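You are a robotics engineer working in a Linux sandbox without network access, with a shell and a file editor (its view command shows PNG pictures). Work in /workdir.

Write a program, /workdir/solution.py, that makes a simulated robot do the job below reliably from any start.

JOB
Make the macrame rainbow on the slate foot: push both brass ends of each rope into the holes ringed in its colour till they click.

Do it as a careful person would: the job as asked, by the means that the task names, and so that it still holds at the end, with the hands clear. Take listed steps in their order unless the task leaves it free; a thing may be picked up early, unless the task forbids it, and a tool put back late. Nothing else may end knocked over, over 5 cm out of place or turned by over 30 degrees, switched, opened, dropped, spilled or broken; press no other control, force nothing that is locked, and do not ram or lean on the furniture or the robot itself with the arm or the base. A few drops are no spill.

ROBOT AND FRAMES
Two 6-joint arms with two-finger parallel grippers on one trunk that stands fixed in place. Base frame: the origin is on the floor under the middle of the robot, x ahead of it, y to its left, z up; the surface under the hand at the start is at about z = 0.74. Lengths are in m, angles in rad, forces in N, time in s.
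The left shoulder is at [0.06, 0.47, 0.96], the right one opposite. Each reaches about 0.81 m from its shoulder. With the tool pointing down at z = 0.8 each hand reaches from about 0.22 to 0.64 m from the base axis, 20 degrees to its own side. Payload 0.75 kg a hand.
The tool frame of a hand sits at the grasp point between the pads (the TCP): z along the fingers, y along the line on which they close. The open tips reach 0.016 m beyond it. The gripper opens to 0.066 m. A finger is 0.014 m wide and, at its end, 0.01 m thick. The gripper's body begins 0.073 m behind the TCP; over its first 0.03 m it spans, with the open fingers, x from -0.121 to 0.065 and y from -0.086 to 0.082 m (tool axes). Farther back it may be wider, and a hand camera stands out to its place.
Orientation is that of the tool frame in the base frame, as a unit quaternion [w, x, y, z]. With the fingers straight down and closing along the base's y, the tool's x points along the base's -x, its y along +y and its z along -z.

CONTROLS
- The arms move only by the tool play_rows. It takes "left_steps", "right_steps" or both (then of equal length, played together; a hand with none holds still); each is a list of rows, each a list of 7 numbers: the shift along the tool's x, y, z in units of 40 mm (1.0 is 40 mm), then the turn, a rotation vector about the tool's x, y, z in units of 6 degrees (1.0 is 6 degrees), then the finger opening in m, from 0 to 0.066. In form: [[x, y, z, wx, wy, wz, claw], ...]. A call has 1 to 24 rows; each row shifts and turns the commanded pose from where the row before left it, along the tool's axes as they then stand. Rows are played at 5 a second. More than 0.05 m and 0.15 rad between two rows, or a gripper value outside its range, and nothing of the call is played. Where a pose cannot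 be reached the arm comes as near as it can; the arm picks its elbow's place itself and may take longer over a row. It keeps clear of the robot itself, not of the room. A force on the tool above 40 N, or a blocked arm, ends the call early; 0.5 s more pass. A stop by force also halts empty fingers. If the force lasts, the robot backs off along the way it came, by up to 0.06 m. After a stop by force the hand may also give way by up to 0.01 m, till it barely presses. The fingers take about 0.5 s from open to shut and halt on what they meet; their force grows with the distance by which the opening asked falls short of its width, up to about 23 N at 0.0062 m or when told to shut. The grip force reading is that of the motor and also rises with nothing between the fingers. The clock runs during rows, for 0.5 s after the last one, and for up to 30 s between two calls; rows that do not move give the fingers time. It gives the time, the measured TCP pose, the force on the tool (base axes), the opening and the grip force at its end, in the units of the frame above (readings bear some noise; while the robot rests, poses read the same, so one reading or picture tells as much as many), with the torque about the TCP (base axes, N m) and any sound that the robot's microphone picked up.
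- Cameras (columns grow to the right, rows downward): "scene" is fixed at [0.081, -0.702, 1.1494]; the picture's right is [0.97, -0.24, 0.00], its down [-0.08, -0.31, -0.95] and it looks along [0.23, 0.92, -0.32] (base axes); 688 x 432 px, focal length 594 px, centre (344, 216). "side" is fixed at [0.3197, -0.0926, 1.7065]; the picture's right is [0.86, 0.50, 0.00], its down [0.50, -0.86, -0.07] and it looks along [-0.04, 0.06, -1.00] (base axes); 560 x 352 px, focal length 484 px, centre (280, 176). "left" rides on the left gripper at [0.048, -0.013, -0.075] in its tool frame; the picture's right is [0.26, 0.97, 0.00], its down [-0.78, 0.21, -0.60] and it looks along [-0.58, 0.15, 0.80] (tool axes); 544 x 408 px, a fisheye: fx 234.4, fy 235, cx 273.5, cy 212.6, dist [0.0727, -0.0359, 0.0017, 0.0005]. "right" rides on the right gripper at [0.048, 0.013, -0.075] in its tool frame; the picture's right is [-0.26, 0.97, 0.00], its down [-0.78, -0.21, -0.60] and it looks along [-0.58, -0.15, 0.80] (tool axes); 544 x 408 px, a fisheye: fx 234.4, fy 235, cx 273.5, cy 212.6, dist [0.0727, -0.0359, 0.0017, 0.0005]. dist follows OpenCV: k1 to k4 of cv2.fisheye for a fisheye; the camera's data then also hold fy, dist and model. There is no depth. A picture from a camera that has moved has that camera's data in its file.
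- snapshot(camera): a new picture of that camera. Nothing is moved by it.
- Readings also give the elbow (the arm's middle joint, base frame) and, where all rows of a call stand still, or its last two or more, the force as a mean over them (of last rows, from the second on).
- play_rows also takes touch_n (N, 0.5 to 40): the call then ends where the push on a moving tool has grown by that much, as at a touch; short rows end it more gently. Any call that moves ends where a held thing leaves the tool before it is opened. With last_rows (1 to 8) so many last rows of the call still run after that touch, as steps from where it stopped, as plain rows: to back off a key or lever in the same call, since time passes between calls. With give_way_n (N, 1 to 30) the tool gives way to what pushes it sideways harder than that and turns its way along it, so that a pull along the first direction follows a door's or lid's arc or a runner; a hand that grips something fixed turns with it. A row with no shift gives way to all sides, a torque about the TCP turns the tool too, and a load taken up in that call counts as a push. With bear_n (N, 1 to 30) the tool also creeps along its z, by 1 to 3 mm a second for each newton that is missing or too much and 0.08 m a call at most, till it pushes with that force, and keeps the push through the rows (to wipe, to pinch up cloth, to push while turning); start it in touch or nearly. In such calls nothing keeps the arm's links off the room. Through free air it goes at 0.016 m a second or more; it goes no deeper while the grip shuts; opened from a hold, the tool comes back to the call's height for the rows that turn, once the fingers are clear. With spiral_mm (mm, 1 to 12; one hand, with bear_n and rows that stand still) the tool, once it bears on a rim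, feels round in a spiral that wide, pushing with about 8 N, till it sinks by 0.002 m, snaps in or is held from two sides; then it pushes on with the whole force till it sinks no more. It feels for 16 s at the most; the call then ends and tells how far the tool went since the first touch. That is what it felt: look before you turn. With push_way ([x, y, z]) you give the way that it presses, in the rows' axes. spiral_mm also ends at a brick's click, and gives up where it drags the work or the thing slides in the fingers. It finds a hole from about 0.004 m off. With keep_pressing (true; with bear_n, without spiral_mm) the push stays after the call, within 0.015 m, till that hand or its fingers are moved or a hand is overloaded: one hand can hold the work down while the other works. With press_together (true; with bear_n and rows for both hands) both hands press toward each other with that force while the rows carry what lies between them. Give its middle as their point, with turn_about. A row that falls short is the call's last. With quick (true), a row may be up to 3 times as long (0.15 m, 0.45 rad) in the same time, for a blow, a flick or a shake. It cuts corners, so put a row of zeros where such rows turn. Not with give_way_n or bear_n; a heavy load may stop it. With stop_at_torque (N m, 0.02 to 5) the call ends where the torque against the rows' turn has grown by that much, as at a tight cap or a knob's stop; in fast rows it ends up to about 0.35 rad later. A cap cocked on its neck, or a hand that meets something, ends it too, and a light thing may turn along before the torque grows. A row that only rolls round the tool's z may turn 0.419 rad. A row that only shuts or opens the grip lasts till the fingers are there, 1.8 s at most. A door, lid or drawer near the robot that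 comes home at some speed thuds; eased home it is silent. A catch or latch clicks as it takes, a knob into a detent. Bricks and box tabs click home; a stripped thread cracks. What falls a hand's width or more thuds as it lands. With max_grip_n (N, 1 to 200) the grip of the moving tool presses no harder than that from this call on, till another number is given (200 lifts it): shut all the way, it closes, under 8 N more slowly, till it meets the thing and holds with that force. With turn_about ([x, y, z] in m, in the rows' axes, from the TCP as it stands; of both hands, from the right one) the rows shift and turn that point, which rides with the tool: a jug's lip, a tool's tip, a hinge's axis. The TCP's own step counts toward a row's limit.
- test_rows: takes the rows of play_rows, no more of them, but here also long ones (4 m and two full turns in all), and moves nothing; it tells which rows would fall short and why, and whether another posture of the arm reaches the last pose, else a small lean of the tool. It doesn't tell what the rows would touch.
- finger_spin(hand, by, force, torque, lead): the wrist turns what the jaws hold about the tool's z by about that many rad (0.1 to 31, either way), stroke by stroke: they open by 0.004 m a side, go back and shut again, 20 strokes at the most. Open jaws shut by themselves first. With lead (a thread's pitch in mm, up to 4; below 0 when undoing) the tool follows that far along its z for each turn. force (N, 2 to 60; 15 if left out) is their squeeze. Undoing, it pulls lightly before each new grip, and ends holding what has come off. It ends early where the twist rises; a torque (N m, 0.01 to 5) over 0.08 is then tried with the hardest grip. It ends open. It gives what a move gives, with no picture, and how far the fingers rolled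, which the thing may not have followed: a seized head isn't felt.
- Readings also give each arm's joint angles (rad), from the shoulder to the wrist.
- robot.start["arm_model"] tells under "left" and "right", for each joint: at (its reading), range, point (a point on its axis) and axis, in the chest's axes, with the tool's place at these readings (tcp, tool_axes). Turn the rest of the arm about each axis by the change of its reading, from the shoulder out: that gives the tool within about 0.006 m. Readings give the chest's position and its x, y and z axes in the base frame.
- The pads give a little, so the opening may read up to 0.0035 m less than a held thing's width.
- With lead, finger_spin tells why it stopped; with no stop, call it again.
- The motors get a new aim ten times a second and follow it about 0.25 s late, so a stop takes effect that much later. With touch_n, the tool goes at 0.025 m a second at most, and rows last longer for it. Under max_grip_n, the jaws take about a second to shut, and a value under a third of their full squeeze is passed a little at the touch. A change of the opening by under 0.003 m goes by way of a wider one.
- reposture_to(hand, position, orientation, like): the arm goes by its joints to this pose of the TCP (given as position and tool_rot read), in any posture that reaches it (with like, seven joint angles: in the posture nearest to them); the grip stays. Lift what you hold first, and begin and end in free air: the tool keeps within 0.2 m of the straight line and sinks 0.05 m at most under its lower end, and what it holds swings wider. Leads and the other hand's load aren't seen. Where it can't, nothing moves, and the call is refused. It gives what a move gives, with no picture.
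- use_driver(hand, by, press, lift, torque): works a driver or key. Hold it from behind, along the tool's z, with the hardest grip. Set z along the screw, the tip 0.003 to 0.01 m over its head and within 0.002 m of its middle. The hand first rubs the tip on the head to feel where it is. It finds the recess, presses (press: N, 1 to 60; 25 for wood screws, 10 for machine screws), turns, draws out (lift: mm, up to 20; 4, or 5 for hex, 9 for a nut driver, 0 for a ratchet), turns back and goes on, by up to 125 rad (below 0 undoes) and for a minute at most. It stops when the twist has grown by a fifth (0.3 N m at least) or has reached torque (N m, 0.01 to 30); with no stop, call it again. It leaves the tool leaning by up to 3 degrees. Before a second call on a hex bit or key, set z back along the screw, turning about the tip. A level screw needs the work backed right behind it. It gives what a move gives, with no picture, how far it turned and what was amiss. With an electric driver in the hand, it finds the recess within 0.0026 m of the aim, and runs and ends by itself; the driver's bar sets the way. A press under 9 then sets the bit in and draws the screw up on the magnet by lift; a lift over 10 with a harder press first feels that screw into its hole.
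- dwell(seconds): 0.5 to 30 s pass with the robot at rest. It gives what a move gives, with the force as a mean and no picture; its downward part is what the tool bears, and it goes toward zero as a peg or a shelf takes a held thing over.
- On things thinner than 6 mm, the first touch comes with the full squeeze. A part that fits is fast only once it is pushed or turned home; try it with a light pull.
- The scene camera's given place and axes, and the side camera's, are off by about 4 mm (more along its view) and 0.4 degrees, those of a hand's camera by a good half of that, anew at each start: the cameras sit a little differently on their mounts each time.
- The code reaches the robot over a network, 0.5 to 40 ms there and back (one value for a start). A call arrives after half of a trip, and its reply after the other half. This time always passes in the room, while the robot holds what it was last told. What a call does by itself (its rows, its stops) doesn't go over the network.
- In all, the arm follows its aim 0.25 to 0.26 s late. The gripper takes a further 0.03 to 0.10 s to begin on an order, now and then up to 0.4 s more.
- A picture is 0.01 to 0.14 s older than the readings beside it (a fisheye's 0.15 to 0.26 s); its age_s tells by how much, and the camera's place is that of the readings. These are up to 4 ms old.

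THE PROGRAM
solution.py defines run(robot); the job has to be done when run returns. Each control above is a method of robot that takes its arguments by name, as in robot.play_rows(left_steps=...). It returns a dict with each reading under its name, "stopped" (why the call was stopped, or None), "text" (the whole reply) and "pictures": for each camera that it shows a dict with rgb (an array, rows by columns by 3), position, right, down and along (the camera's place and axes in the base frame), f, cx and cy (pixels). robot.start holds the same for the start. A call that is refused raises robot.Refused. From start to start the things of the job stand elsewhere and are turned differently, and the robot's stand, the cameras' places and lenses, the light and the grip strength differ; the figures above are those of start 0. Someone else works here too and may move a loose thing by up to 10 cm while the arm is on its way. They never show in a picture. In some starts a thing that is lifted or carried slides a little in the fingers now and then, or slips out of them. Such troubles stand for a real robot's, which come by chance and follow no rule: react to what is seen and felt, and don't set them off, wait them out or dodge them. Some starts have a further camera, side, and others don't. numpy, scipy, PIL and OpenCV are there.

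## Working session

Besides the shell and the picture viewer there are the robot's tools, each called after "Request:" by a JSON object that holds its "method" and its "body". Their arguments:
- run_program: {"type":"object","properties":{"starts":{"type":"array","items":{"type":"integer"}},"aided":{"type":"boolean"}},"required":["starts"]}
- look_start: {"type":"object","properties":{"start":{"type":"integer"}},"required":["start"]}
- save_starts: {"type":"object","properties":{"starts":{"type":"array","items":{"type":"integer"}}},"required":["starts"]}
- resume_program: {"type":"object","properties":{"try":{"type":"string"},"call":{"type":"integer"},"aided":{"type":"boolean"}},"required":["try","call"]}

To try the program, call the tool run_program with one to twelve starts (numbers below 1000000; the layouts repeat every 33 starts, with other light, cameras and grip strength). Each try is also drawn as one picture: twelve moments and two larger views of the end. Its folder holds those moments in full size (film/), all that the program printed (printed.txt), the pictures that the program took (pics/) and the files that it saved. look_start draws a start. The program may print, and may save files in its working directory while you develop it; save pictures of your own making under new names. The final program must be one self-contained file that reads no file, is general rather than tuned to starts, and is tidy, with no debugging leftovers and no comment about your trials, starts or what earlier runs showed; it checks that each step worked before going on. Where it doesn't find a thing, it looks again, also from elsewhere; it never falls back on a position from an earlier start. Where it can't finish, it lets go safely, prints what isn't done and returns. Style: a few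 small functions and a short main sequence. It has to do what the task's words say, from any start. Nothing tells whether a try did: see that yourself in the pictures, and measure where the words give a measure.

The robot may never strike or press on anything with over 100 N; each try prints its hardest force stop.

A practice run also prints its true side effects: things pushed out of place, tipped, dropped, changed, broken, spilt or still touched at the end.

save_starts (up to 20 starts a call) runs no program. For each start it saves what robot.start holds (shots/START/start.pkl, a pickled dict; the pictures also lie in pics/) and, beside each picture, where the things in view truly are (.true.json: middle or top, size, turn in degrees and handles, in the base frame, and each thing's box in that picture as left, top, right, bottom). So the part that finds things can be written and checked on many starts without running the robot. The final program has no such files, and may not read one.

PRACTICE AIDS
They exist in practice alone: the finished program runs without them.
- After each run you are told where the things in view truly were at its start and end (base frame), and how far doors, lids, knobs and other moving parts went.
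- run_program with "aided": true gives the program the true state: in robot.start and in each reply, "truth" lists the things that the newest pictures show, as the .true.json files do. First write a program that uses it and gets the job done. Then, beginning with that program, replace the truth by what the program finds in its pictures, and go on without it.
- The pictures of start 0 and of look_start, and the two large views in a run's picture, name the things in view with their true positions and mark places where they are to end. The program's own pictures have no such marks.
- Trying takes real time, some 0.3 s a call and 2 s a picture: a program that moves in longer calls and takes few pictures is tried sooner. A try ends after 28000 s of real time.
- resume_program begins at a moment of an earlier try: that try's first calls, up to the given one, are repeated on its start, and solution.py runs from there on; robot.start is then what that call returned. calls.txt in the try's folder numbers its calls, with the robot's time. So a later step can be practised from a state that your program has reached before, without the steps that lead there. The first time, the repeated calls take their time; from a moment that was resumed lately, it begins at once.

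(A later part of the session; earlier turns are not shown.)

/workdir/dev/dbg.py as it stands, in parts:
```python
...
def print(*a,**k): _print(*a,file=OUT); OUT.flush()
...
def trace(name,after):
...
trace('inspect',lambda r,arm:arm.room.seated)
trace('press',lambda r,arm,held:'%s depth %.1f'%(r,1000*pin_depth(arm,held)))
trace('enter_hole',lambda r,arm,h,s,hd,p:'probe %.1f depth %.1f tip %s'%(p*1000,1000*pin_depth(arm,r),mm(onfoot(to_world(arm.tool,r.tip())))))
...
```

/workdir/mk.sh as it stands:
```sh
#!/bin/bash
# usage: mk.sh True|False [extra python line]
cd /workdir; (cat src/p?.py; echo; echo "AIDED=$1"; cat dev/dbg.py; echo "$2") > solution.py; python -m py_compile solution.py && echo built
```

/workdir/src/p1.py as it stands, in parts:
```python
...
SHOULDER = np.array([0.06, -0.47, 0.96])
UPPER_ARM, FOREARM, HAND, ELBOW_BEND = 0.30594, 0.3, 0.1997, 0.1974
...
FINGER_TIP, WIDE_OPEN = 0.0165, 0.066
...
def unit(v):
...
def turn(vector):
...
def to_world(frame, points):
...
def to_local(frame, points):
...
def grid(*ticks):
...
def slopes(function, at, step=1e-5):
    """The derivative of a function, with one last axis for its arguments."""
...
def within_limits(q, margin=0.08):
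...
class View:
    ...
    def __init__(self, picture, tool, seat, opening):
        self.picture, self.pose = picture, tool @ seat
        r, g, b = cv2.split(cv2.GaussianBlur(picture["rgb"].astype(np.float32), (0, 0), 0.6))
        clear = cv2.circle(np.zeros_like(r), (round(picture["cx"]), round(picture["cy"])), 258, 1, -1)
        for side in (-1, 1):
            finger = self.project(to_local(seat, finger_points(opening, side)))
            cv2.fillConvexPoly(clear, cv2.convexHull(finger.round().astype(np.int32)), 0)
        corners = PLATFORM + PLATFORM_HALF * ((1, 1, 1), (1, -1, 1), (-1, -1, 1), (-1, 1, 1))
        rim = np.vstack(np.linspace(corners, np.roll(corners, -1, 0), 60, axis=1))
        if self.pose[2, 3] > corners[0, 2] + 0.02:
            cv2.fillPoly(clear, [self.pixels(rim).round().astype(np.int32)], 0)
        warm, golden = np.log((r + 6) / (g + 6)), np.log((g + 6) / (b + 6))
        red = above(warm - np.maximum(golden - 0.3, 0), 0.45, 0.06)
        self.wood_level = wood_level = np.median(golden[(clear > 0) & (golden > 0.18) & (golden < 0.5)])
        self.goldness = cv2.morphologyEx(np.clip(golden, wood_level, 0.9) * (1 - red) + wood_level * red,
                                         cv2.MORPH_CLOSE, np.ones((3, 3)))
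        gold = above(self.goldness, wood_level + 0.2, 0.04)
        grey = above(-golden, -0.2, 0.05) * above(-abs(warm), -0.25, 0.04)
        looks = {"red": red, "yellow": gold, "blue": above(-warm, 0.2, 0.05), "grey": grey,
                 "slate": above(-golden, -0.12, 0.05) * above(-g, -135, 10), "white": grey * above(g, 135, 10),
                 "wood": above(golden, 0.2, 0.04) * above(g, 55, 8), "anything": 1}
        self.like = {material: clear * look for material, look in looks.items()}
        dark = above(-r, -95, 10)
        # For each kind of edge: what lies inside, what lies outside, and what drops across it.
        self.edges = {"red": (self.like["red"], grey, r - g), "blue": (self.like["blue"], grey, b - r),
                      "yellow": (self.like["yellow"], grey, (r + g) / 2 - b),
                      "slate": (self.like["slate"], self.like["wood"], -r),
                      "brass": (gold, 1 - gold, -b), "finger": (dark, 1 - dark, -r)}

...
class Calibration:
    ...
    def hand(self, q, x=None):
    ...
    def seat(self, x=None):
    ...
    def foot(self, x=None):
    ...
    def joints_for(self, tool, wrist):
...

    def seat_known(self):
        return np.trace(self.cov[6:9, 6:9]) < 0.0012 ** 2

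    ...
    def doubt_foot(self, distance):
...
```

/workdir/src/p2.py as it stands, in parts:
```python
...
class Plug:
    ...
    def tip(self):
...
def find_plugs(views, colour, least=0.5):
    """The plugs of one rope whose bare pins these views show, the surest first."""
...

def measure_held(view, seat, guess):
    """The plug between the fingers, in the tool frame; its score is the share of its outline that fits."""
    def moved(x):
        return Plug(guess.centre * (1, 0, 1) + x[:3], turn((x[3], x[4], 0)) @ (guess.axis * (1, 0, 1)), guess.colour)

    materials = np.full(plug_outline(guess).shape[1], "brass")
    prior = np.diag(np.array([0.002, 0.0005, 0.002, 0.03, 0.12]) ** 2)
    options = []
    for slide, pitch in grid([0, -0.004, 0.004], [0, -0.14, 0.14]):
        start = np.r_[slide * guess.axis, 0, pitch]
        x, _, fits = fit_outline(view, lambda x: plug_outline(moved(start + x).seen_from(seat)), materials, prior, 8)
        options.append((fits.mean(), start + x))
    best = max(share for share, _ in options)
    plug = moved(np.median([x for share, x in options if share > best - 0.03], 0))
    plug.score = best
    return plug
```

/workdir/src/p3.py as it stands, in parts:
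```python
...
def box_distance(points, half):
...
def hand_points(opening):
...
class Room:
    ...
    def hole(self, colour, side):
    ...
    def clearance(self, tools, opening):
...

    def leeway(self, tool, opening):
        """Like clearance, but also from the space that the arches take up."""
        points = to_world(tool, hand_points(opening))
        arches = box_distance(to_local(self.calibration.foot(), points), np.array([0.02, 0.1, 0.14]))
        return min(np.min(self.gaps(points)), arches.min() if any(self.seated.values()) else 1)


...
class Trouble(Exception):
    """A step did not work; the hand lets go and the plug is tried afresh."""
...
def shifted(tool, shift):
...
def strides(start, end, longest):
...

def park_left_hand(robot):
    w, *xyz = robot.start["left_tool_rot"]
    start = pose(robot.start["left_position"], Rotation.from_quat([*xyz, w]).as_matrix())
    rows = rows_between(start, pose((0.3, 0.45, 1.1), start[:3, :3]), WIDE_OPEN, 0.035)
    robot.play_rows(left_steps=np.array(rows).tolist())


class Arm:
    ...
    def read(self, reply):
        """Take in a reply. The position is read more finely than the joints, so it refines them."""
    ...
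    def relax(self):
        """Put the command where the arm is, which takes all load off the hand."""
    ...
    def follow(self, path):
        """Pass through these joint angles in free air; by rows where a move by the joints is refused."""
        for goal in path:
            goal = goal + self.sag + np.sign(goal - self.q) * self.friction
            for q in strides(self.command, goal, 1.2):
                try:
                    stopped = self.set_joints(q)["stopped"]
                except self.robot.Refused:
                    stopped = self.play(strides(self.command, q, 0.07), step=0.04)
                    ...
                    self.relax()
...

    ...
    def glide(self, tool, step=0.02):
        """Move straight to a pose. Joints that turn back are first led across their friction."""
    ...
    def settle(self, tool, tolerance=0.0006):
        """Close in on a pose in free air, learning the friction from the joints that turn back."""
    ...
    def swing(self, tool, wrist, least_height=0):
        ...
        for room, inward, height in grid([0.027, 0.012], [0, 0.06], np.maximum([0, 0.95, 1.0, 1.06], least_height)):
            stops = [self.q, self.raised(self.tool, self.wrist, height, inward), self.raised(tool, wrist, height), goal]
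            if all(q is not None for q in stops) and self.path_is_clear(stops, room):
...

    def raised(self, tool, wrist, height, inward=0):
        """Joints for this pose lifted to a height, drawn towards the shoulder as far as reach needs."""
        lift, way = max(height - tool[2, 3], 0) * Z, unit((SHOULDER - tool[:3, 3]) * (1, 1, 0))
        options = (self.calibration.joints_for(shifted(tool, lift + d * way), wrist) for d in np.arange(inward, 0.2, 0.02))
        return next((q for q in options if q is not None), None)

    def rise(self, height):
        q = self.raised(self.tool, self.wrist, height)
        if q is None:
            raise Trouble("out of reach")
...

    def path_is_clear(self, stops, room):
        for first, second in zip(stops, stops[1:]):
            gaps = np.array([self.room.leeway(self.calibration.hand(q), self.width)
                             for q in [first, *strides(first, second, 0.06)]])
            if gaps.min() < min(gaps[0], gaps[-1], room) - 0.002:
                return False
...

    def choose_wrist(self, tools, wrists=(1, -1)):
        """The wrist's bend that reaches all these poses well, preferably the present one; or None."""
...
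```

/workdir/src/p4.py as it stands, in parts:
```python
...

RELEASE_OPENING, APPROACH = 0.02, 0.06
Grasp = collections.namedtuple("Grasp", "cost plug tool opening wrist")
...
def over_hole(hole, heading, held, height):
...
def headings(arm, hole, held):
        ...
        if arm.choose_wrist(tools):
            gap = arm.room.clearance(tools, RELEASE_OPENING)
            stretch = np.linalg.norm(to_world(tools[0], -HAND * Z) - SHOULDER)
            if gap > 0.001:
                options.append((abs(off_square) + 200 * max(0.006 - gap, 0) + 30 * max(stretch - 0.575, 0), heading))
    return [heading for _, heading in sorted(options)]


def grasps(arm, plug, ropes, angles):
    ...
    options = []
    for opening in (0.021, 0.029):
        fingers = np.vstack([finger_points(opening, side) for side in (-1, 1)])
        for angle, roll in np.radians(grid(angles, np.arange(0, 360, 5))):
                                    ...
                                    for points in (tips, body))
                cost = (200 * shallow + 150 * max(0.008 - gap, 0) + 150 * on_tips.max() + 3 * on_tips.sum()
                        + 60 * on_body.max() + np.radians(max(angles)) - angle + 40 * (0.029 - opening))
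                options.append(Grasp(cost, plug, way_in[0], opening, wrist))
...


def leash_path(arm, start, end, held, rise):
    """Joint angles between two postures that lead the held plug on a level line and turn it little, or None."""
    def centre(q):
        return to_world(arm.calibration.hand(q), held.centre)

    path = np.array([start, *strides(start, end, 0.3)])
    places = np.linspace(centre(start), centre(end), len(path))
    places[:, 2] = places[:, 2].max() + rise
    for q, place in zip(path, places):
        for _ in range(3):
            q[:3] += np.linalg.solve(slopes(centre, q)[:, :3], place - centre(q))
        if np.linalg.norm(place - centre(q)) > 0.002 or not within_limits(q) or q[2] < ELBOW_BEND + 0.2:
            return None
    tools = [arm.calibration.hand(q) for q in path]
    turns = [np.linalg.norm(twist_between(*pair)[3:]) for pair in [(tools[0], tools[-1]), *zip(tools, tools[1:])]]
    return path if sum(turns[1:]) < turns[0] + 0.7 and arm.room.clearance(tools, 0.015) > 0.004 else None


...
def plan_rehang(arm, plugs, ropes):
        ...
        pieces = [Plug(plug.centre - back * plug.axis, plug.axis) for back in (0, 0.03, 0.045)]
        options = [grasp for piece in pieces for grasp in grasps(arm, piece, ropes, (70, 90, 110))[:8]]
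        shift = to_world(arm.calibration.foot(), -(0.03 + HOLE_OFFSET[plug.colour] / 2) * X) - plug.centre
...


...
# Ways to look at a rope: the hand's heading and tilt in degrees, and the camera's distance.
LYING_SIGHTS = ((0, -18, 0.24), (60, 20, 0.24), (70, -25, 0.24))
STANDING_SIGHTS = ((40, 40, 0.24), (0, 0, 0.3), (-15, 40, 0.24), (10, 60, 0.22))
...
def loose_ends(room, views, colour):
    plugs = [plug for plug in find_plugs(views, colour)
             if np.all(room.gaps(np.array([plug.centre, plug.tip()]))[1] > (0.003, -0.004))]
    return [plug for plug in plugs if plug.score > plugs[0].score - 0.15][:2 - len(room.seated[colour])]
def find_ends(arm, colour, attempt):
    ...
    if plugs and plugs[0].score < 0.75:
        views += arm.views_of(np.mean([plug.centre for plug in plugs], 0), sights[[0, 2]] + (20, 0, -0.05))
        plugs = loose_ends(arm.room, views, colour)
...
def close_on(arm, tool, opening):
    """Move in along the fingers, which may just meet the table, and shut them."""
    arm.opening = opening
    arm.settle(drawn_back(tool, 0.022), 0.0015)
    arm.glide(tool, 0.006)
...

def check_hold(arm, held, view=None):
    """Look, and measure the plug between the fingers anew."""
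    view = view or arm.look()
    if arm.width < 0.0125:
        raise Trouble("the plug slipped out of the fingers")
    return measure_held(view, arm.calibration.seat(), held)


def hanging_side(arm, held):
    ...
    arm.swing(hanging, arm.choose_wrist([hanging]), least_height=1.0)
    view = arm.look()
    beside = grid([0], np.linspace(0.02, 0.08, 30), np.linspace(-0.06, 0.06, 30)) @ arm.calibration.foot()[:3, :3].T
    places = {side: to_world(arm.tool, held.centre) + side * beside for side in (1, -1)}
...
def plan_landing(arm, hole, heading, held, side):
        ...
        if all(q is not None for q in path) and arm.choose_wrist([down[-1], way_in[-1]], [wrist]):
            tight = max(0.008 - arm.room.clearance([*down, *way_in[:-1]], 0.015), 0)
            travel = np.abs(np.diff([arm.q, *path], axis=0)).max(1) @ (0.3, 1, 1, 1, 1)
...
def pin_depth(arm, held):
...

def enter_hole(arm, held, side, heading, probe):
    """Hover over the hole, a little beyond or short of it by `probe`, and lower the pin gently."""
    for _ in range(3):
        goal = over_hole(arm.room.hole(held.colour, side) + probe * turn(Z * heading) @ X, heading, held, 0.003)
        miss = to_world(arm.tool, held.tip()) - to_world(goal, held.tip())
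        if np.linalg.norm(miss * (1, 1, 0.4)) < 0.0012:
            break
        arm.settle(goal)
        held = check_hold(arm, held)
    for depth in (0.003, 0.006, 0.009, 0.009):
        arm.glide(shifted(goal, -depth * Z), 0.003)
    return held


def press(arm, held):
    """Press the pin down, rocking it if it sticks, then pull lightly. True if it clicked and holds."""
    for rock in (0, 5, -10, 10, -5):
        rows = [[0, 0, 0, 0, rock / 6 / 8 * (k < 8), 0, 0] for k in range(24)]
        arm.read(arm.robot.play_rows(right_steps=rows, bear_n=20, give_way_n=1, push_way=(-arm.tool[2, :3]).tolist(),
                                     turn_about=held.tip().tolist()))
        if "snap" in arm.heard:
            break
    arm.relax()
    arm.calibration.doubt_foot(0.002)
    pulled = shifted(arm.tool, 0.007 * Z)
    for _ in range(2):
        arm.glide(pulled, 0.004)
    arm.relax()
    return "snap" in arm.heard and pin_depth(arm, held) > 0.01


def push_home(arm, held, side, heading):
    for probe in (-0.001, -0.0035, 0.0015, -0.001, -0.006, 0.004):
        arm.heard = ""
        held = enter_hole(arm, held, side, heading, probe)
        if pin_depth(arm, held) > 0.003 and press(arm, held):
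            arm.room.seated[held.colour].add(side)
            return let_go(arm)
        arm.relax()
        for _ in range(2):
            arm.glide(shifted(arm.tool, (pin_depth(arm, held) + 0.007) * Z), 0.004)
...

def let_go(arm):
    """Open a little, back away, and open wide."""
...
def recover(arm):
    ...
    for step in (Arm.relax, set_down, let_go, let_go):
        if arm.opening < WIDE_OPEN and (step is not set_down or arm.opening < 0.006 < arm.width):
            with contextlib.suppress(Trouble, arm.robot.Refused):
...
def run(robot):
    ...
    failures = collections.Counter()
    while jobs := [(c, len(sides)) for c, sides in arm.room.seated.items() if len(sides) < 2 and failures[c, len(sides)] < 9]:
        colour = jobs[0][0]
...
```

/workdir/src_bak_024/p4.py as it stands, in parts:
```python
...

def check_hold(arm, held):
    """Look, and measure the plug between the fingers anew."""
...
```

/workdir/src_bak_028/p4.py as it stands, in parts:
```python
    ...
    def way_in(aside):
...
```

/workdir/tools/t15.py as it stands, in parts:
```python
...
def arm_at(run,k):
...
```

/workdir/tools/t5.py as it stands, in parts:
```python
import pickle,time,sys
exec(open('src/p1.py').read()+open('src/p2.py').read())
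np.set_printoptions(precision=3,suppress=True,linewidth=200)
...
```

View /workdir/view/a.png

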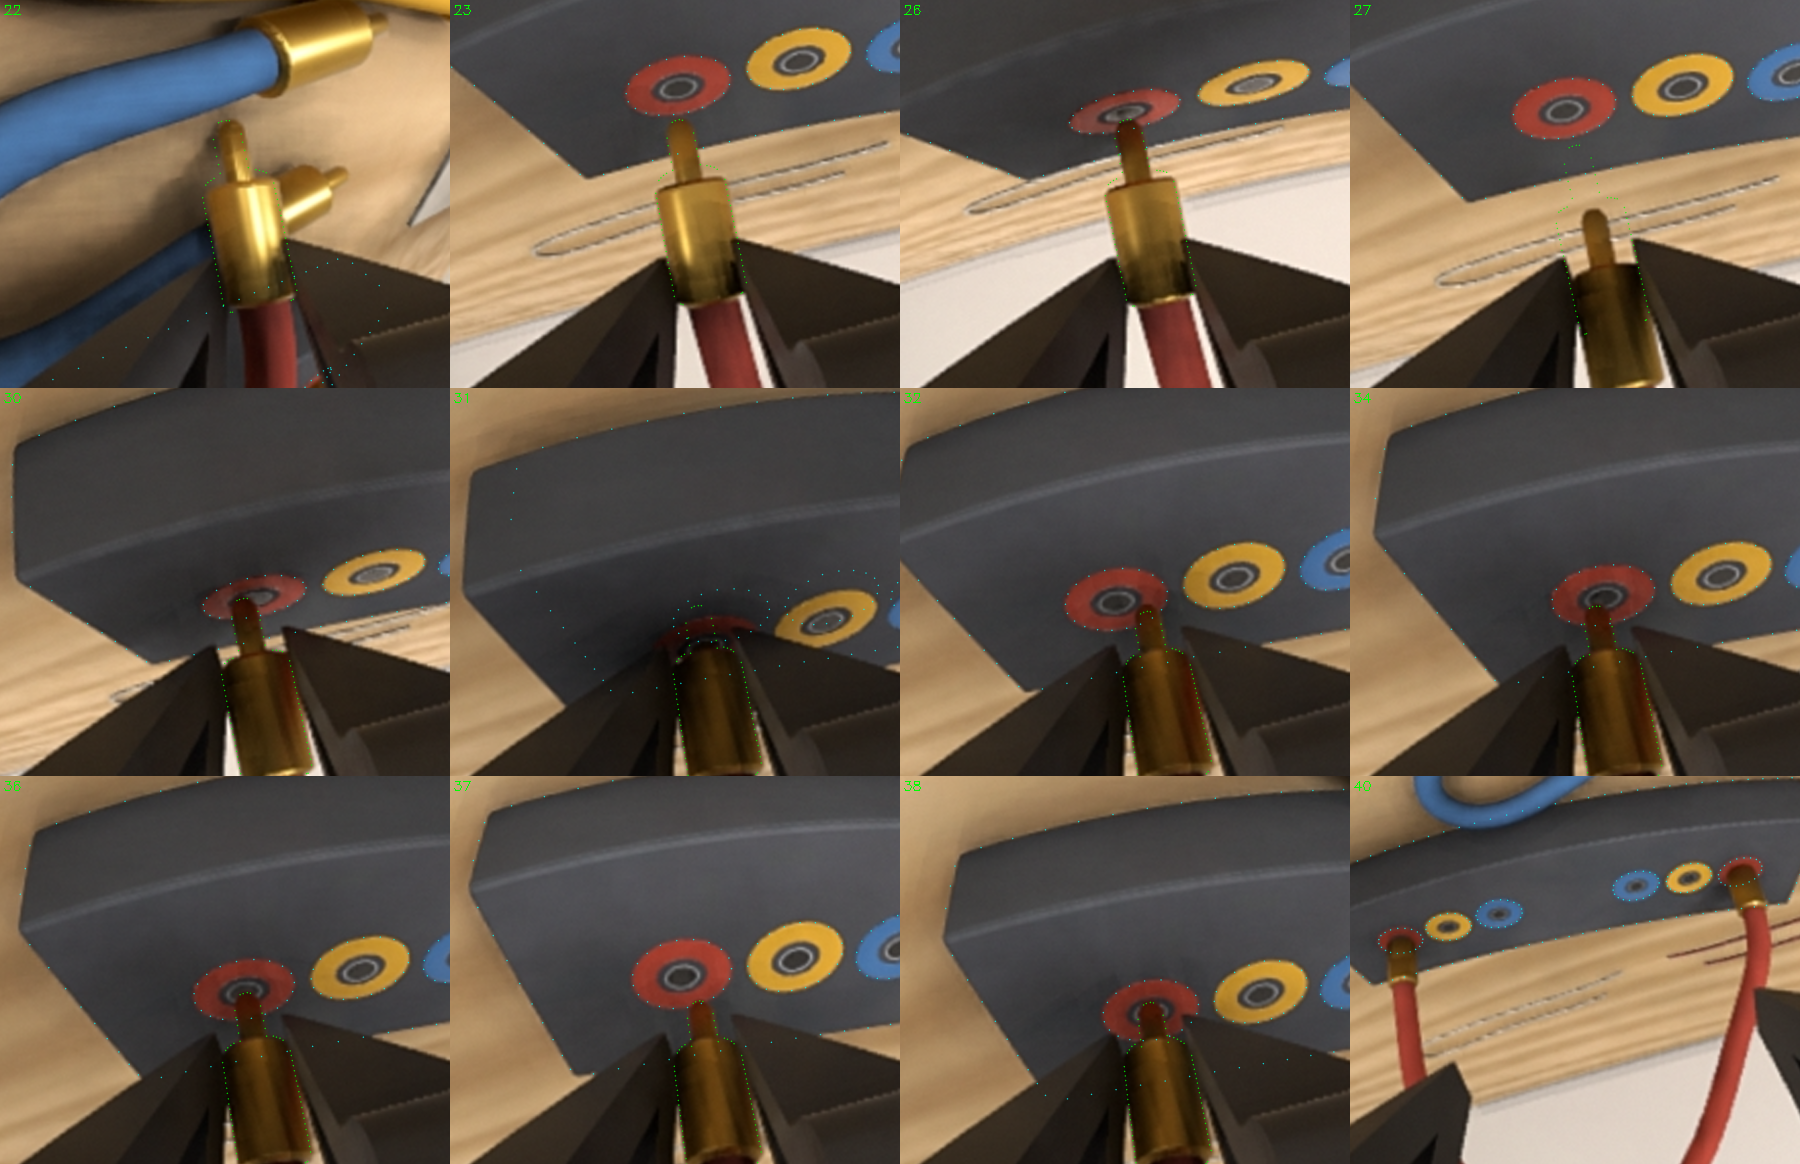

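```bash
cd /workdir && cat runs/029_*/trace.txt runs/028_*/trace.txt | grep -B1 "\] press " | grep -v "^--" | paste - - | python -c "
import sys,re
import numpy as np
R={'True':[], 'False':[]}
for l in sys.stdin:
    m=re.search(r'miss \[(.*?)\].*F \[(.*?)\].*press (\w+) depth (\S+)',l)
    R[m[3]].append((float(m[1].split()[2]),float(m[2].split()[2]),float(m[4])))
for k,v in R.items():
    v=np.array(v); print(k,len(v)); print(np.percentile(v,[0,2,10,50,90,98,100],axis=0).round(1))
print(R['False']); print(sorted(R['True'])[-8:])
"; cat runs/029_*/trace.txt runs/028_*/trace.txt | grep "enter_hole" | awk '{print $6}' | sort | uniq -c; grep -h -B3 -A2 "not where" runs/029_start0/trace.txt | cut -c1-200; grep -h -B6 "no clear way" runs/029_start3/trace.txt | cut -c1-200
```

```text
True 114
[[ -7.  -18.   11. ]
 [ -6.9 -18.   12.8]
 [ -6.7 -17.   13.2]
 [ -6.4 -15.   14.5]
 [ -6.  -12.   21.7]
 [ -5.3 -11.   25.2]
 [ -5.  -11.   26. ]]
False 3
[[ -6.2 -17.   10.4]
 [ -6.2 -17.   10.4]
 [ -6.2 -16.8  10.5]
 [ -6.  -16.   10.7]
 [ -5.8 -15.2  25.7]
 [ -5.7 -15.   28.7]
 [ -5.7 -15.   29.4]]
[(-6.0, -15.0, 29.4), (-6.2, -17.0, 10.7), (-5.7, -16.0, 10.4)]
[(-5.6, -17.0, 13.0), (-5.6, -16.0, 11.0), (-5.6, -15.0, 23.0), (-5.4, -18.0, 19.3), (-5.4, -17.0, 12.3), (-5.3, -16.0, 15.4), (-5.3, -15.0, 15.6), (-5.0, -15.0, 14.1)]
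    116 -1.0
      6 -3.5
      1 -6.0
      2 1.5
[38 43s v11] loose_ends red 0.71@[190. -14. 800.][-0.2  0.7 -0.6] 0.60@[191. -11. 815.][-0.2  0.6 -0.8] (20.0s)
[38 43s v11] plan_grasp cost 1.15 at [190. -14. 800.] (foot [-310.  -27.   28.]) ax [-0.23  0.73 -0.64] z [-0.86  0.38 -0.35] op 0.029 wrist 1 (4.6s)
[45 62s v12] refine_plug moved [-0.6 -0.8 -7.3] score 0.28 close 0.00 (0.2s)
red rope: the plug is not where it was seen
[45 62s v12] recover opening 0.066 (0.0s)
[65 81s v18] loose_ends red 0.58@[184. -16. 749.][-0.2  1.  -0.2] (5.2s)
[286 384s v58]      settle miss [ 0.1 -0.6  0.9] [ 0.2  0.  -0. ] F [ 0.  2. -4.]
[287 386s v58]      glide miss [-0.9 -0.4  2.8] [0.2 0.1 0.1] F [ -9. -12.  11.]
[290 388s v59] check_hold c [ 2.3  0.  15.2] ang 58.9 yaw -0.4 fit 0.53 tip [-122.3   49.8  -25.1] rings 14 F [ 1.  4. -0.] w 0.0142 (2.6s)
[290 388s v59] pick_up held [ 2.3  0.  15.2] ang 59 fit 0.53 w 0.0142 (19.4s)
[291 391s v59]      glide miss [ 0.1 -2.6 -1.7] [-0.3 -0.7 -0.2] F [ 2.  4. -4.]
[292 391s v60] check_hold c [ 1.5 -0.  15.7] ang 63.9 yaw 0.2 fit 0.79 tip [-121.9   46.8   14.4] rings 70 F [ 2.  4. -4.] w 0.0144 (2.2s)
blue rope: no clear way for the hand
```

```bash
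cd /workdir && cat > /tmp/a.py <<'E'
exec(open('/workdir/tools/t15.py').read().split("if __name__")[0])
arm,L,l=arm_at('029_start3',60); held=Plug(*l['held'],'blue')
hanging = over_hole(to_world(arm.calibration.foot(), -0.1 * X), arm.calibration.x[-1], held, 0.18)
w=arm.choose_wrist([hanging]); goal=arm.calibration.joints_for(hanging,w); print(arm.q,goal,hanging[:3,3])
for inward in (0,0.06):
  for h in (1.0,1.06):
    stops = [arm.q, arm.raised(arm.tool, arm.wrist, h, inward), arm.raised(hanging, w, h), goal]
    print(inward,h,stops)
    if all(q is not None for q in stops):
      for a,b in zip(stops,stops[1:]): print('   ',np.array([arm.room.leeway(arm.calibration.hand(q), arm.width) for q in [a,*strides(a,b,0.15)]]))
E
python /tmp/a.py
```

```text
[ 0.994  0.548  1.778 -0.36   0.39  -2.89 ] [ 1.229  0.394  1.655  1.904 -1.152 -1.166] [ 0.385 -0.075  0.987]
0 1.0 [array([ 0.994,  0.548,  1.778, -0.36 ,  0.39 , -2.89 ]), None, array([ 1.229,  0.375,  1.638,  1.918, -1.164, -1.203]), array([ 1.229,  0.394,  1.655,  1.904, -1.152, -1.166])]
0 1.06 [array([ 0.994,  0.548,  1.778, -0.36 ,  0.39 , -2.89 ]), None, array([ 1.229,  0.305,  1.533,  1.983, -1.227, -1.378]), array([ 1.229,  0.394,  1.655,  1.904, -1.152, -1.166])]
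0.06 1.0 [array([ 0.994,  0.548,  1.778, -0.36 ,  0.39 , -2.89 ]), None, array([ 1.229,  0.375,  1.638,  1.918, -1.164, -1.203]), array([ 1.229,  0.394,  1.655,  1.904, -1.152, -1.166])]
0.06 1.06 [array([ 0.994,  0.548,  1.778, -0.36 ,  0.39 , -2.89 ]), None, array([ 1.229,  0.305,  1.533,  1.983, -1.227, -1.378]), array([ 1.229,  0.394,  1.655,  1.904, -1.152, -1.166])]
```

```bash
cd /workdir && python - <<'E'
def edit(f,*pairs):
    s=open(f).read()
    for a,b in pairs:
        assert s.count(a)==1,(f,a,s.count(a))
        s=s.replace(a,b)
    open(f,'w').write(s)
edit('src/p1.py',
("""np.median(golden[(clear > 0) & (golden > 0.18) & (golden < 0.5)])""","""np.median(np.r_[golden[(clear > 0) & (golden > 0.18) & (golden < 0.5)], 0.35])"""),
("""    def seat_known(self):""","""    def bring(self, q, point, place):
        \"\"\"These joints with shoulder and elbow moved so that a point of the hand comes to a place, or None.\"\"\"
        def miss(at):
            return to_world(self.hand(at), point) - place

        for _ in range(5):
            q = q - np.r_[np.linalg.solve(slopes(miss, q)[:, :3], miss(q)), 0, 0, 0]
        return q if np.linalg.norm(miss(q)) < 0.002 and within_limits(q) and q[2] > ELBOW_BEND + 0.2 else None

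    def seat_known(self):"""))
edit('src/p2.py',
("""def measure_held(view, seat, guess):""","""def measure_held(view, seat, guess, slides=(0, -0.004, 0.004)):"""),
("""grid([0, -0.004, 0.004], [0, -0.14, 0.14])""","""grid(slides, [0, -0.14, 0.14])"""))
edit('src/p3.py',
("""def park_left_hand(robot):""","""def joint_stops(start, end, longest=1.2):
    \"\"\"Strides between two postures. None ends with the wrist straight, where the posture would be ambiguous.\"\"\"
    stops = strides(start, end, longest)
    stops[:, 4] = np.copysign(np.maximum(abs(stops[:, 4]), 0.12), stops[:, 4])
    return stops


def park_left_hand(robot):"""),
("""            for q in strides(self.command, goal, 1.2):""","""            for q in joint_stops(self.command, goal):"""),
("""self.raised(self.tool, self.wrist, height, inward), self.raised(tool, wrist, height), goal]""","""self.raised(self.q, height, inward), self.raised(goal, height), goal]"""),
("""    def raised(self, tool, wrist, height, inward=0):
        \"\"\"Joints for this pose lifted to a height, drawn towards the shoulder as far as reach needs.\"\"\"
        lift, way = max(height - tool[2, 3], 0) * Z, unit((SHOULDER - tool[:3, 3]) * (1, 1, 0))
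        options = (self.calibration.joints_for(shifted(tool, lift + d * way), wrist) for d in np.arange(inward, 0.2, 0.02))
        return next((q for q in options if q is not None), None)
""","""    def raised(self, q, height, inward=0):
        \"\"\"This posture lifted to a height, drawn towards the shoulder and tilted as far as reach needs; or None.\"\"\"
        tool = self.calibration.hand(q)
        lift, way = max(height - tool[2, 3], 0) * Z, unit((SHOULDER - tool[:3, 3]) * (1, 1, 0))
        for distance in np.arange(inward, 0.2, 0.02):
            goal = shifted(tool, lift + distance * way)
            lifted = self.calibration.joints_for(goal, np.sign(q[4]))
            if lifted is None or np.abs(lifted - q).max() > 1.5:
                lifted = self.calibration.bring(q, np.zeros(3), goal[:3, 3])
            if lifted is not None:
                return lifted
        return None
"""),
("""self.raised(self.tool, self.wrist, height)
""","""self.raised(self.q, height)
"""),
("""            gaps = np.array([self.room.leeway(self.calibration.hand(q), self.width)
                             for q in [first, *strides(first, second, 0.06)]])
""","""            way = [first, *joint_stops(first, second)]
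            way = np.vstack([first, *(strides(*pair, 0.06) for pair in zip(way, way[1:]))])
            gaps = np.array([self.room.leeway(self.calibration.hand(q), self.width) for q in way])
"""))
edit('src/p4.py',
("""RELEASE_OPENING, APPROACH = 0.02, 0.06""","""HELD_OPENING, RELEASE_OPENING, APPROACH = 0.015, 0.019, 0.06"""),
("""            gap = arm.room.clearance(tools, RELEASE_OPENING)
""","""            gap = arm.room.clearance(tools, HELD_OPENING)
"""),
("""            if gap > 0.001:
                options.append((abs(off_square) + 200 * max(0.006 - gap, 0)""","""            if gap > 0.0005:
                options.append((abs(off_square) + 200 * max(0.004 - gap, 0)"""),
("""    for opening in (0.021, 0.029):
""","""    for opening, fear in ((RELEASE_OPENING, 60), (0.029, 300)):  # narrow fingers wedge a neighbour aside
"""),
("""150 * on_tips.max() + 3 * on_tips.sum()
                        + 60 * on_body.max() + np.radians(max(angles)) - angle + 40 * (0.029 - opening))""",
"""fear * (on_tips.max() + on_tips.sum() / 50)
                        + 60 * on_body.max() + np.radians(max(angles)) - angle + 30 * (0.029 - opening))"""),
("""    def centre(q):
        return to_world(arm.calibration.hand(q), held.centre)

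    path = np.array([start, *strides(start, end, 0.3)])
    places = np.linspace(centre(start), centre(end), len(path))
    places[:, 2] = places[:, 2].max() + rise
    for q, place in zip(path, places):
        for _ in range(3):
            q[:3] += np.linalg.solve(slopes(centre, q)[:, :3], place - centre(q))
        if np.linalg.norm(place - centre(q)) > 0.002 or not within_limits(q) or q[2] < ELBOW_BEND + 0.2:
            return None
""","""    path = [start, *joint_stops(start, end, 0.3)]
    places = np.linspace(*(to_world(arm.calibration.hand(q), held.centre) for q in (start, end)), len(path))
    places[:, 2] = places[:, 2].max() + rise
    path = [arm.calibration.bring(q, held.centre, place) for q, place in zip(path, places)]
    if any(q is None for q in path):
        return None
"""),
("""arm.room.clearance(tools, 0.015) > 0.004 else None""","""arm.room.clearance(tools, HELD_OPENING) > 0.002 else None"""),
("""ropes, (70, 90, 110))[:8]]""","""ropes, (30, 50, 70, 90, 110))[:8]]"""),
("""LYING_SIGHTS = ((0, -18, 0.24), (60, 20, 0.24), (70, -25, 0.24))""","""LYING_SIGHTS = ((60, 20, 0.24), (0, -18, 0.24), (70, -25, 0.24))"""),
("""find_plugs(views, colour)
""","""find_plugs(views, colour, 0.3 if room.seated[colour] else 0.5)
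"""),
("""sights[[0, 2]] + (20, 0, -0.05))""","""sights[-2:] + (20, 0, -0.05))"""),
("""    return measure_held(view, arm.calibration.seat(), held)
""","""    seen = measure_held(view, arm.calibration.seat(), held)
    if seen.score < 0.4:
        slid = measure_held(view, arm.calibration.seat(), held, (-0.02, -0.015, -0.01, 0.009))
        seen = slid if slid.score > 0.5 else seen
    return seen
"""),
("""def check_hold(arm, held, view=None):""","""def check_hold(arm, held):"""),
("""    view = view or arm.look()
""","""    view = arm.look()
"""),
("""[*down, *way_in[:-1]], 0.015)""","""[*down, *way_in[:-1]], HELD_OPENING)"""),
)
s=open('src/p4.py').read()
a=s.index('def enter_hole'); b=s.index('def let_go')
s=s[:a]+'''def enter_hole(arm, held, side, heading, probe):
    """Hover over the hole, a little beyond or short of it by `probe`, and lower the pin gently."""
    for look in range(5):
        goal = over_hole(arm.room.hole(held.colour, side) + probe * turn(Z * heading) @ X, heading, held, 0.003)
        miss = to_world(arm.tool, held.tip()) - to_world(goal, held.tip())
        if look == 4 or np.linalg.norm(miss * (1, 1, 0.4)) < 0.0012:
            break
        arm.settle(goal)
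        held = steadied(held, check_hold(arm, held))
    for depth in (0.003, 0.006, 0.009, 0.009):
        arm.glide(shifted(goal, -depth * Z), 0.003)
    return held


def steadied(held, seen):
    """The mean of two measurements of the held plug, unless it has slid between them."""
    if abs((seen.tip() - held.tip()) @ X) > 0.002:
        return seen
    return Plug((held.centre + seen.centre) / 2, held.axis + seen.axis, held.colour, seen.score)


def press(arm, held):
    """Press the pin down till it clicks, rocking it if it sticks."""
    for rock in (0, 5, -10, 10, -5):
        rows = [[0, 0, 0, 0, rock / 6 / 8 * (k < 8), 0, 0] for k in range(24)]
        arm.read(arm.robot.play_rows(right_steps=rows, bear_n=20, give_way_n=1, push_way=(-arm.tool[2, :3]).tolist(),
                                     turn_about=held.tip().tolist()))
        if arm.clicked:
            break
    arm.calibration.doubt_foot(0.002)


def resists_pull(arm):
    arm.relax()
    pulled = shifted(arm.tool, 0.007 * Z)
    arm.glide(pulled, 0.004)
    short = pulled[2, 3] - arm.tool[2, 3]
    arm.relax()
    return short > 0.0035


def push_home(arm, held, side, heading):
    """Put the pin in its hole and press till it clicks and holds; where it misses, try a little to either side."""
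    for probe in (-0.001, -0.0035, 0.0015, -0.001, -0.006, 0.004):
        if arm.room.clearance([over_hole(arm.room.hole(held.colour, side), heading, held, -0.014)], HELD_OPENING) < -0.001:
            raise Trouble("the plug has slid too far between the fingers")
        arm.clicked = False
        held = enter_hole(arm, held, side, heading, probe)
        if pin_depth(arm, held) > 0.003:
            press(arm, held)
        if arm.clicked:
            arm.room.seated[held.colour].add(side)
            if resists_pull(arm):
                return let_go(arm)
            arm.room.seated[held.colour].remove(side)
        arm.relax()
        for _ in range(2):
            arm.glide(shifted(arm.tool, (min(pin_depth(arm, held), 0.014) + 0.007) * Z), 0.004)
        held = check_hold(arm, held)
    raise Trouble("the pin did not go home")


'''+s[b:]
s=s.replace("""        if arm.opening < WIDE_OPEN and (step is not set_down or arm.opening < 0.006 < arm.width):""","""        if arm.opening < WIDE_OPEN and (step is not set_down or arm.opening < 0.006 < arm.width and not arm.clicked):""")
s=s.replace("""    arm.opening = opening
    arm.settle""","""    arm.opening, arm.clicked = opening, False
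    arm.settle""")
s=s.replace("failures[c, len(sides)] < 9]","failures[c, len(sides)] < 12]")
open('src/p4.py','w').write(s)
edit('src/p3.py',("""self.robot, self.opening, self.heard = robot, WIDE_OPEN, \"\"""","""self.robot, self.opening, self.clicked = robot, WIDE_OPEN, False"""),
("""        self.heard += str(reply.get("heard") or "")""","""        self.clicked |= "snap" in str(reply.get("heard"))"""))
edit('dev/dbg.py',("""trace('press',lambda r,arm,held:'%s depth %.1f'%(r,1000*pin_depth(arm,held)))""","""trace('press',lambda r,arm,held:'%s depth %.1f'%(arm.clicked,1000*pin_depth(arm,held)))
trace('resists_pull',lambda r,arm:None if r else 'NOT HELD')"""))
E
grep -h "heard" runs/029_*/trace.txt runs/028_*/trace.txt | sed 's/.*heard/heard/' | sort | uniq -c; cat runs/029_*/trace.txt | grep -B2 "\] press " | grep -v "^--" | paste - - - | awk -F'miss' '{print $2}' | cut -d']' -f1 | awk '{print $NF}' | sort -n | uniq -c | tr '\n' ';'
OMP_NUM_THREADS=1 python tools/t22.py 029_start9 029_start0 029_start21 029_start3
```

```text
    114 heard': 'snap'}
      1 -7.1;      2 -7.;      6 -6.9;     10 -6.8;     19 -6.7;     15 -6.6;      8 -6.5;      5 -6.4;      1 -6.3;      1 -6.2;029_start9:20 red {1} ['0.81'] | cost 0.90 foot [-54.  40. -12.] ax [-0.7   0.15 -0.7 ] z [ 0.31  0.2  -0.93] w1 (4s 1s)
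029_start9:43 yellow {1} ['0.92'] | cost 0.88 foot [-51.   3.  -9.] ax [-0.56  0.02 -0.83] z [ 0.46 -0.06 -0.88] w1 (6s 2s)
029_start9:66 blue {1} ['0.60'] | cost 1.16 foot [ 24. -30.  23.] ax [ 0.42 -0.28 -0.86] z [-0.24  0.34 -0.91] w1 (5s 1s)
029_start9:68 blue {1} ['0.42'] | cost 1.09 foot [ 24. -31.  22.] ax [ 0.42 -0.29 -0.86] z [-0.23  0.34 -0.91] w1 (5s 2s)
029_start9:72 blue {1} ['0.57'] | cost 0.94 foot [ 23. -30.  24.] ax [ 0.39 -0.27 -0.88] z [ 0.92 -0.25 -0.3 ] w-1 (6s 2s)
029_start9:74 blue {1} ['0.40'] | cost 0.92 foot [ 23. -30.  24.] ax [ 0.4  -0.28 -0.87] z [ 0.93 -0.2  -0.31] w-1 (9s 1s)
029_start9:78 blue {1} ['0.51'] | cost 1.11 foot [ 23. -31.  23.] ax [ 0.47 -0.33 -0.82] z [-0.29  0.36 -0.89] w1 (5s 2s)
029_start9:80 blue {1} ['0.49'] | cost 0.88 foot [ 21. -29.  27.] ax [ 0.34 -0.27 -0.9 ] z [ 0.87 -0.38 -0.33] w1 (6s 2s)
029_start9:84 blue {1} ['0.59'] | cost 1.05 foot [ 22. -30.  24.] ax [ 0.42 -0.29 -0.86] z [ 0.93 -0.22 -0.28] w1 (5s 2s)
029_start9:86 blue {1} ['0.39'] | cost 1.07 foot [ 24. -31.  22.] ax [ 0.45 -0.28 -0.85] z [-0.22  0.33 -0.92] w1 (5s 2s)
029_start9:90 blue {1} ['0.56'] | cost 0.97 foot [ 23. -30.  24.] ax [ 0.39 -0.28 -0.88] z [ 0.88 -0.38 -0.28] w-1 (5s 1s)
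029_start9:92 blue {1} ['0.40'] | cost 0.95 foot [ 23. -30.  24.] ax [ 0.4  -0.28 -0.87] z [ 0.93 -0.21 -0.3 ] w-1 (8s 1s)
029_start9:96 blue {1} ['0.51'] | cost 1.05 foot [ 23. -31.  23.] ax [ 0.48 -0.34 -0.81] z [-0.28  0.36 -0.89] w1 (5s 2s)
029_start9:98 blue {1} ['0.46'] | cost 0.81 foot [ 21. -29.  27.] ax [ 0.35 -0.27 -0.9 ] z [ 0.96 -0.18 -0.23] w1 (5s 2s)
029_start9:102 blue {1} ['0.60'] | cost 1.17 foot [ 23. -30.  23.] ax [ 0.43 -0.28 -0.86] z [ 0.94 -0.2  -0.27] w1 (4s 1s)
029_start9:104 blue {1} ['0.41'] | cost 1.08 foot [ 24. -31.  22.] ax [ 0.46 -0.26 -0.85] z [-0.24  0.32 -0.92] w1 (5s 2s)
029_start0:37 red {1} ['0.63'] | cost 0.74 foot [-54.  60. -15.] ax [-0.62  0.46 -0.63] z [ 0.31  0.14 -0.94] w1 (3s 1s)
029_start0:39 red {1} ['0.65'] | cost 0.41 foot [-54.  60. -15.] ax [-0.61  0.48 -0.63] z [ 0.37  0.27 -0.89] w1 (6s 1s)
029_start0:74 yellow {-1} ['0.89'] | cost 0.65 foot [-51.  -7. -10.] ax [-0.52  0.21 -0.83] z [ 0.48 -0.06 -0.88] w1 (5s 1s)
029_start0:100 blue {-1} ['0.48'] | cost 0.76 foot [ 4. 31. 27.] ax [ 0.49  0.33 -0.81] z [ 0.98 -0.11 -0.18] w1 (5s 1s)
029_start0:104 blue {-1} ['0.44'] | cost 0.62 foot [ 7. 31. 29.] ax [ 0.28  0.36 -0.89] z [ 0.95 -0.14 -0.29] w1 (4s 1s)
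029_start0:108 blue {-1} ['0.52'] | cost 0.84 foot [ 5. 31. 27.] ax [ 0.51  0.27 -0.81] z [ 0.97  0.11 -0.2 ] w1 (4s 1s)
029_start0:110 blue {-1} ['0.48'] | cost 0.54 foot [ 7. 31. 29.] ax [ 0.28  0.35 -0.89] z [ 0.98  0.06 -0.2 ] w-1 (5s 1s)
029_start0:114 blue {-1} ['0.44'] | cost 0.76 foot [ 4. 30. 27.] ax [ 0.49  0.32 -0.81] z [ 0.98 -0.12 -0.18] w1 (4s 1s)
029_start0:118 blue {-1} ['0.45'] | cost 0.57 foot [ 7. 31. 29.] ax [ 0.27  0.35 -0.9 ] z [ 0.95 -0.14 -0.3 ] w1 (4s 2s)
029_start21:20 red {1} ['0.71'] | cost 0.94 foot [-53.  62. -14.] ax [-0.73  0.16 -0.67] z [ 0.23  0.51 -0.83] w1 (4s 1s)
029_start21:22 red {1} ['0.84'] | cost 0.88 foot [-52.  63. -14.] ax [-0.73  0.17 -0.66] z [ 0.23  0.51 -0.83] w1 (5s 1s)
029_start21:59 yellow {-1} ['0.88'] | cost 1.16 foot [-49.  -6.  -9.] ax [-0.47 -0.12 -0.87] z [ 0.5   0.21 -0.84] w1 (4s 1s)
029_start21:86 blue {1} ['0.52'] | cost 0.56 foot [ -2. -25.  28.] ax [ 0.35 -0.3  -0.89] z [ 0.92 -0.09 -0.39] w1 (4s 1s)
029_start21:88 blue {1} ['0.43'] | cost 0.18 foot [  1. -25.  29.] ax [ 0.08 -0.35 -0.93] z [ 0.91 -0.22 -0.34] w1 (5s 1s)
029_start21:92 blue {1} ['0.57'] | cost 0.44 foot [  2. -26.  25.] ax [ 0.31 -0.2  -0.93] z [ 0.89  0.37 -0.28] w1 (4s 2s)
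029_start21:94 blue {1} ['0.64'] | cost 0.16 foot [  1. -26.  26.] ax [ 0.07 -0.32 -0.94] z [ 0.89  0.06 -0.45] w1 (7s 2s)
029_start3:22 red {-1} ['0.82'] | cost 0.32 foot [-52. -62. -11.] ax [-0.55 -0.3  -0.78] z [ 0.46 -0.46 -0.76] w1 (2s 1s)
029_start3:45 yellow {1} ['0.92'] | cost 1.67 foot [-47.  17.  -8.] ax [-0.34  0.23 -0.91] z [ 0.67  0.12 -0.73] w1 (5s 1s)
029_start3:79 blue {-1} ['0.53'] | cost 0.51 foot [ 3. 20. 29.] ax [ 0.4   0.27 -0.88] z [ 0.93 -0.3  -0.2 ] w1 (5s 2s)
029_start3:81 blue {-1} ['0.46'] | cost 0.00 foot [ 6. 20. 30.] ax [ 0.18  0.28 -0.94] z [ 0.95  0.19 -0.26] w-1 (6s 2s)
029_start3:85 blue {-1} ['0.53'] | cost 0.53 foot [ 5. 20. 28.] ax [ 0.4   0.32 -0.86] z [ 0.92 -0.31 -0.23] w1 (4s 2s)
029_start3:86 blue {-1} ['0.51'] | cost 0.48 foot [ 5. 20. 28.] ax [ 0.37  0.32 -0.87] z [ 0.95 -0.22 -0.21] w1 (5s 1s)
```

```bash
cd /workdir && cat > tools/ed.py <<'E'
def edit(f,*pairs):
    s=open('/workdir/'+f).read()
    for a,b in pairs:
        assert s.count(a)==1,(f,a,s.count(a))
        s=s.replace(a,b)
    open('/workdir/'+f,'w').write(s)
def between(f,a,b,new):
    s=open('/workdir/'+f).read(); i=s.index(a); j=s.index(b,i+1) if b else len(s)
    open('/workdir/'+f,'w').write(s[:i]+new+s[j:])
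E
python - <<'E'
exec(open('/workdir/tools/ed.py').read())
between('src/p3.py','    def leeway','\n\n# ----','''    def from_arches(self, points, ends=1):
        """How far points stay out of the space that the arches take up, once so many ends are seated."""
        if sum(map(len, self.seated.values())) < ends:
            return 1
        return box_distance(to_local(self.calibration.foot(), points), np.array([0.02, 0.1, 0.14])).min()

    def leeway(self, tool, opening):
        points = to_world(tool, hand_points(opening))
        return min(np.min(self.gaps(points)), self.from_arches(points))
''')
edit('src/p4.py',("""                        + 60 * on_body.max() + np""","""                        + 60 * on_body.max() + 80 * max(-arm.room.from_arches(body, 2), 0)
                        + np"""))
E
OMP_NUM_THREADS=1 python tools/t22.py 029_start9 029_start16 029_start7| cut -c1-150; ./mk.sh True "G['max']=7"
```

```text
029_start9:20 red {1} ['0.81'] | cost 0.90 foot [-54.  40. -12.] ax [-0.7   0.15 -0.7 ] z [ 0.31  0.2  -0.93] w1 (3s 1s)
029_start9:43 yellow {1} ['0.92'] | cost 1.60 foot [-51.   3.  -9.] ax [-0.56  0.02 -0.83] z [ 0.46 -0.06 -0.88] w1 (5s 1s)
029_start9:66 blue {1} ['0.60'] | cost 1.20 foot [ 24. -30.  23.] ax [ 0.42 -0.28 -0.86] z [ 0.94 -0.2  -0.28] w1 (5s 2s)
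029_start9:68 blue {1} ['0.42'] | cost 1.12 foot [ 24. -31.  22.] ax [ 0.42 -0.29 -0.86] z [ 0.94 -0.21 -0.28] w1 (5s 1s)
029_start9:72 blue {1} ['0.57'] | cost 0.94 foot [ 23. -30.  24.] ax [ 0.39 -0.27 -0.88] z [ 0.92 -0.25 -0.3 ] w-1 (4s 2s)
029_start9:74 blue {1} ['0.40'] | cost 0.92 foot [ 23. -30.  24.] ax [ 0.4  -0.28 -0.87] z [ 0.93 -0.2  -0.31] w-1 (8s 2s)
029_start9:78 blue {1} ['0.51'] | cost 1.73 foot [ 23. -31.  23.] ax [ 0.47 -0.33 -0.82] z [ 0.96 -0.09 -0.26] w1 (5s 1s)
029_start9:80 blue {1} ['0.49'] | cost 0.89 foot [ 21. -29.  27.] ax [ 0.34 -0.27 -0.9 ] z [ 0.96 -0.17 -0.24] w1 (5s 2s)
029_start9:84 blue {1} ['0.59'] | cost 1.05 foot [ 22. -30.  24.] ax [ 0.42 -0.29 -0.86] z [ 0.93 -0.22 -0.28] w1 (5s 2s)
029_start9:86 blue {1} ['0.39'] | cost 1.47 foot [ 24. -31.  22.] ax [ 0.45 -0.28 -0.85] z [ 0.95 -0.13 -0.27] w1 (5s 1s)
029_start9:90 blue {1} ['0.56'] | cost 1.08 foot [ 23. -30.  24.] ax [ 0.39 -0.28 -0.88] z [ 0.93 -0.2  -0.32] w-1 (5s 2s)
029_start9:92 blue {1} ['0.40'] | cost 0.95 foot [ 23. -30.  24.] ax [ 0.4  -0.28 -0.87] z [ 0.93 -0.21 -0.3 ] w-1 (8s 2s)
029_start9:96 blue {1} ['0.51'] | cost 1.73 foot [ 23. -31.  23.] ax [ 0.48 -0.34 -0.81] z [ 0.96 -0.09 -0.25] w1 (5s 1s)
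029_start9:98 blue {1} ['0.46'] | cost 0.81 foot [ 21. -29.  27.] ax [ 0.35 -0.27 -0.9 ] z [ 0.96 -0.18 -0.23] w1 (6s 2s)
029_start9:102 blue {1} ['0.60'] | cost 1.17 foot [ 23. -30.  23.] ax [ 0.43 -0.28 -0.86] z [ 0.94 -0.2  -0.27] w1 (5s 1s)
029_start9:104 blue {1} ['0.41'] | cost 1.27 foot [ 24. -31.  22.] ax [ 0.46 -0.26 -0.85] z [ 0.95 -0.21 -0.24] w1 (5s 1s)
029_start16:28 red {1} ['0.79'] | cost 0.72 foot [-54.  41. -10.] ax [-0.62  0.02 -0.79] z [ 0.41  0.06 -0.91] w1 (4s 1s)
029_start16:54 yellow {-1} ['0.90'] | cost 1.53 foot [-48. -18.  -7.] ax [-0.29 -0.2  -0.94] z [ 0.68  0.07 -0.73] w1 (5s 1s)
029_start16:79 blue {-1} ['0.85'] | cost 0.73 foot [-6. 20. 26.] ax [-0.35  0.18 -0.92] z [ 0.66  0.24 -0.71] w1 (5s 1s)
029_start7:20 red {1} ['0.84'] | cost 0.60 foot [-90.  14. -11.] ax [-0.54  0.16 -0.83] z [ 0.33  0.68 -0.66] w1 (4s 1s)
029_start7:57 yellow {1} ['0.86'] | cost 3.14 foot [-47.  -1.  -4.] ax [-0.52  0.13 -0.84] z [ 0.34 -0.14 -0.93] w1 (4s 1s)
029_start7:62 yellow {1} ['0.89'] | cost 1.29 foot [-58.   5.  -9.] ax [-0.49  0.23 -0.84] z [ 0.46 -0.17 -0.87] w1 (6s 1s)
029_start7:88 blue {-1} ['0.79'] | cost 0.57 foot [-7. 17. 27.] ax [-0.11  0.26 -0.96] z [ 0.83  0.15 -0.54] w1 (4s 2s)
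built
```

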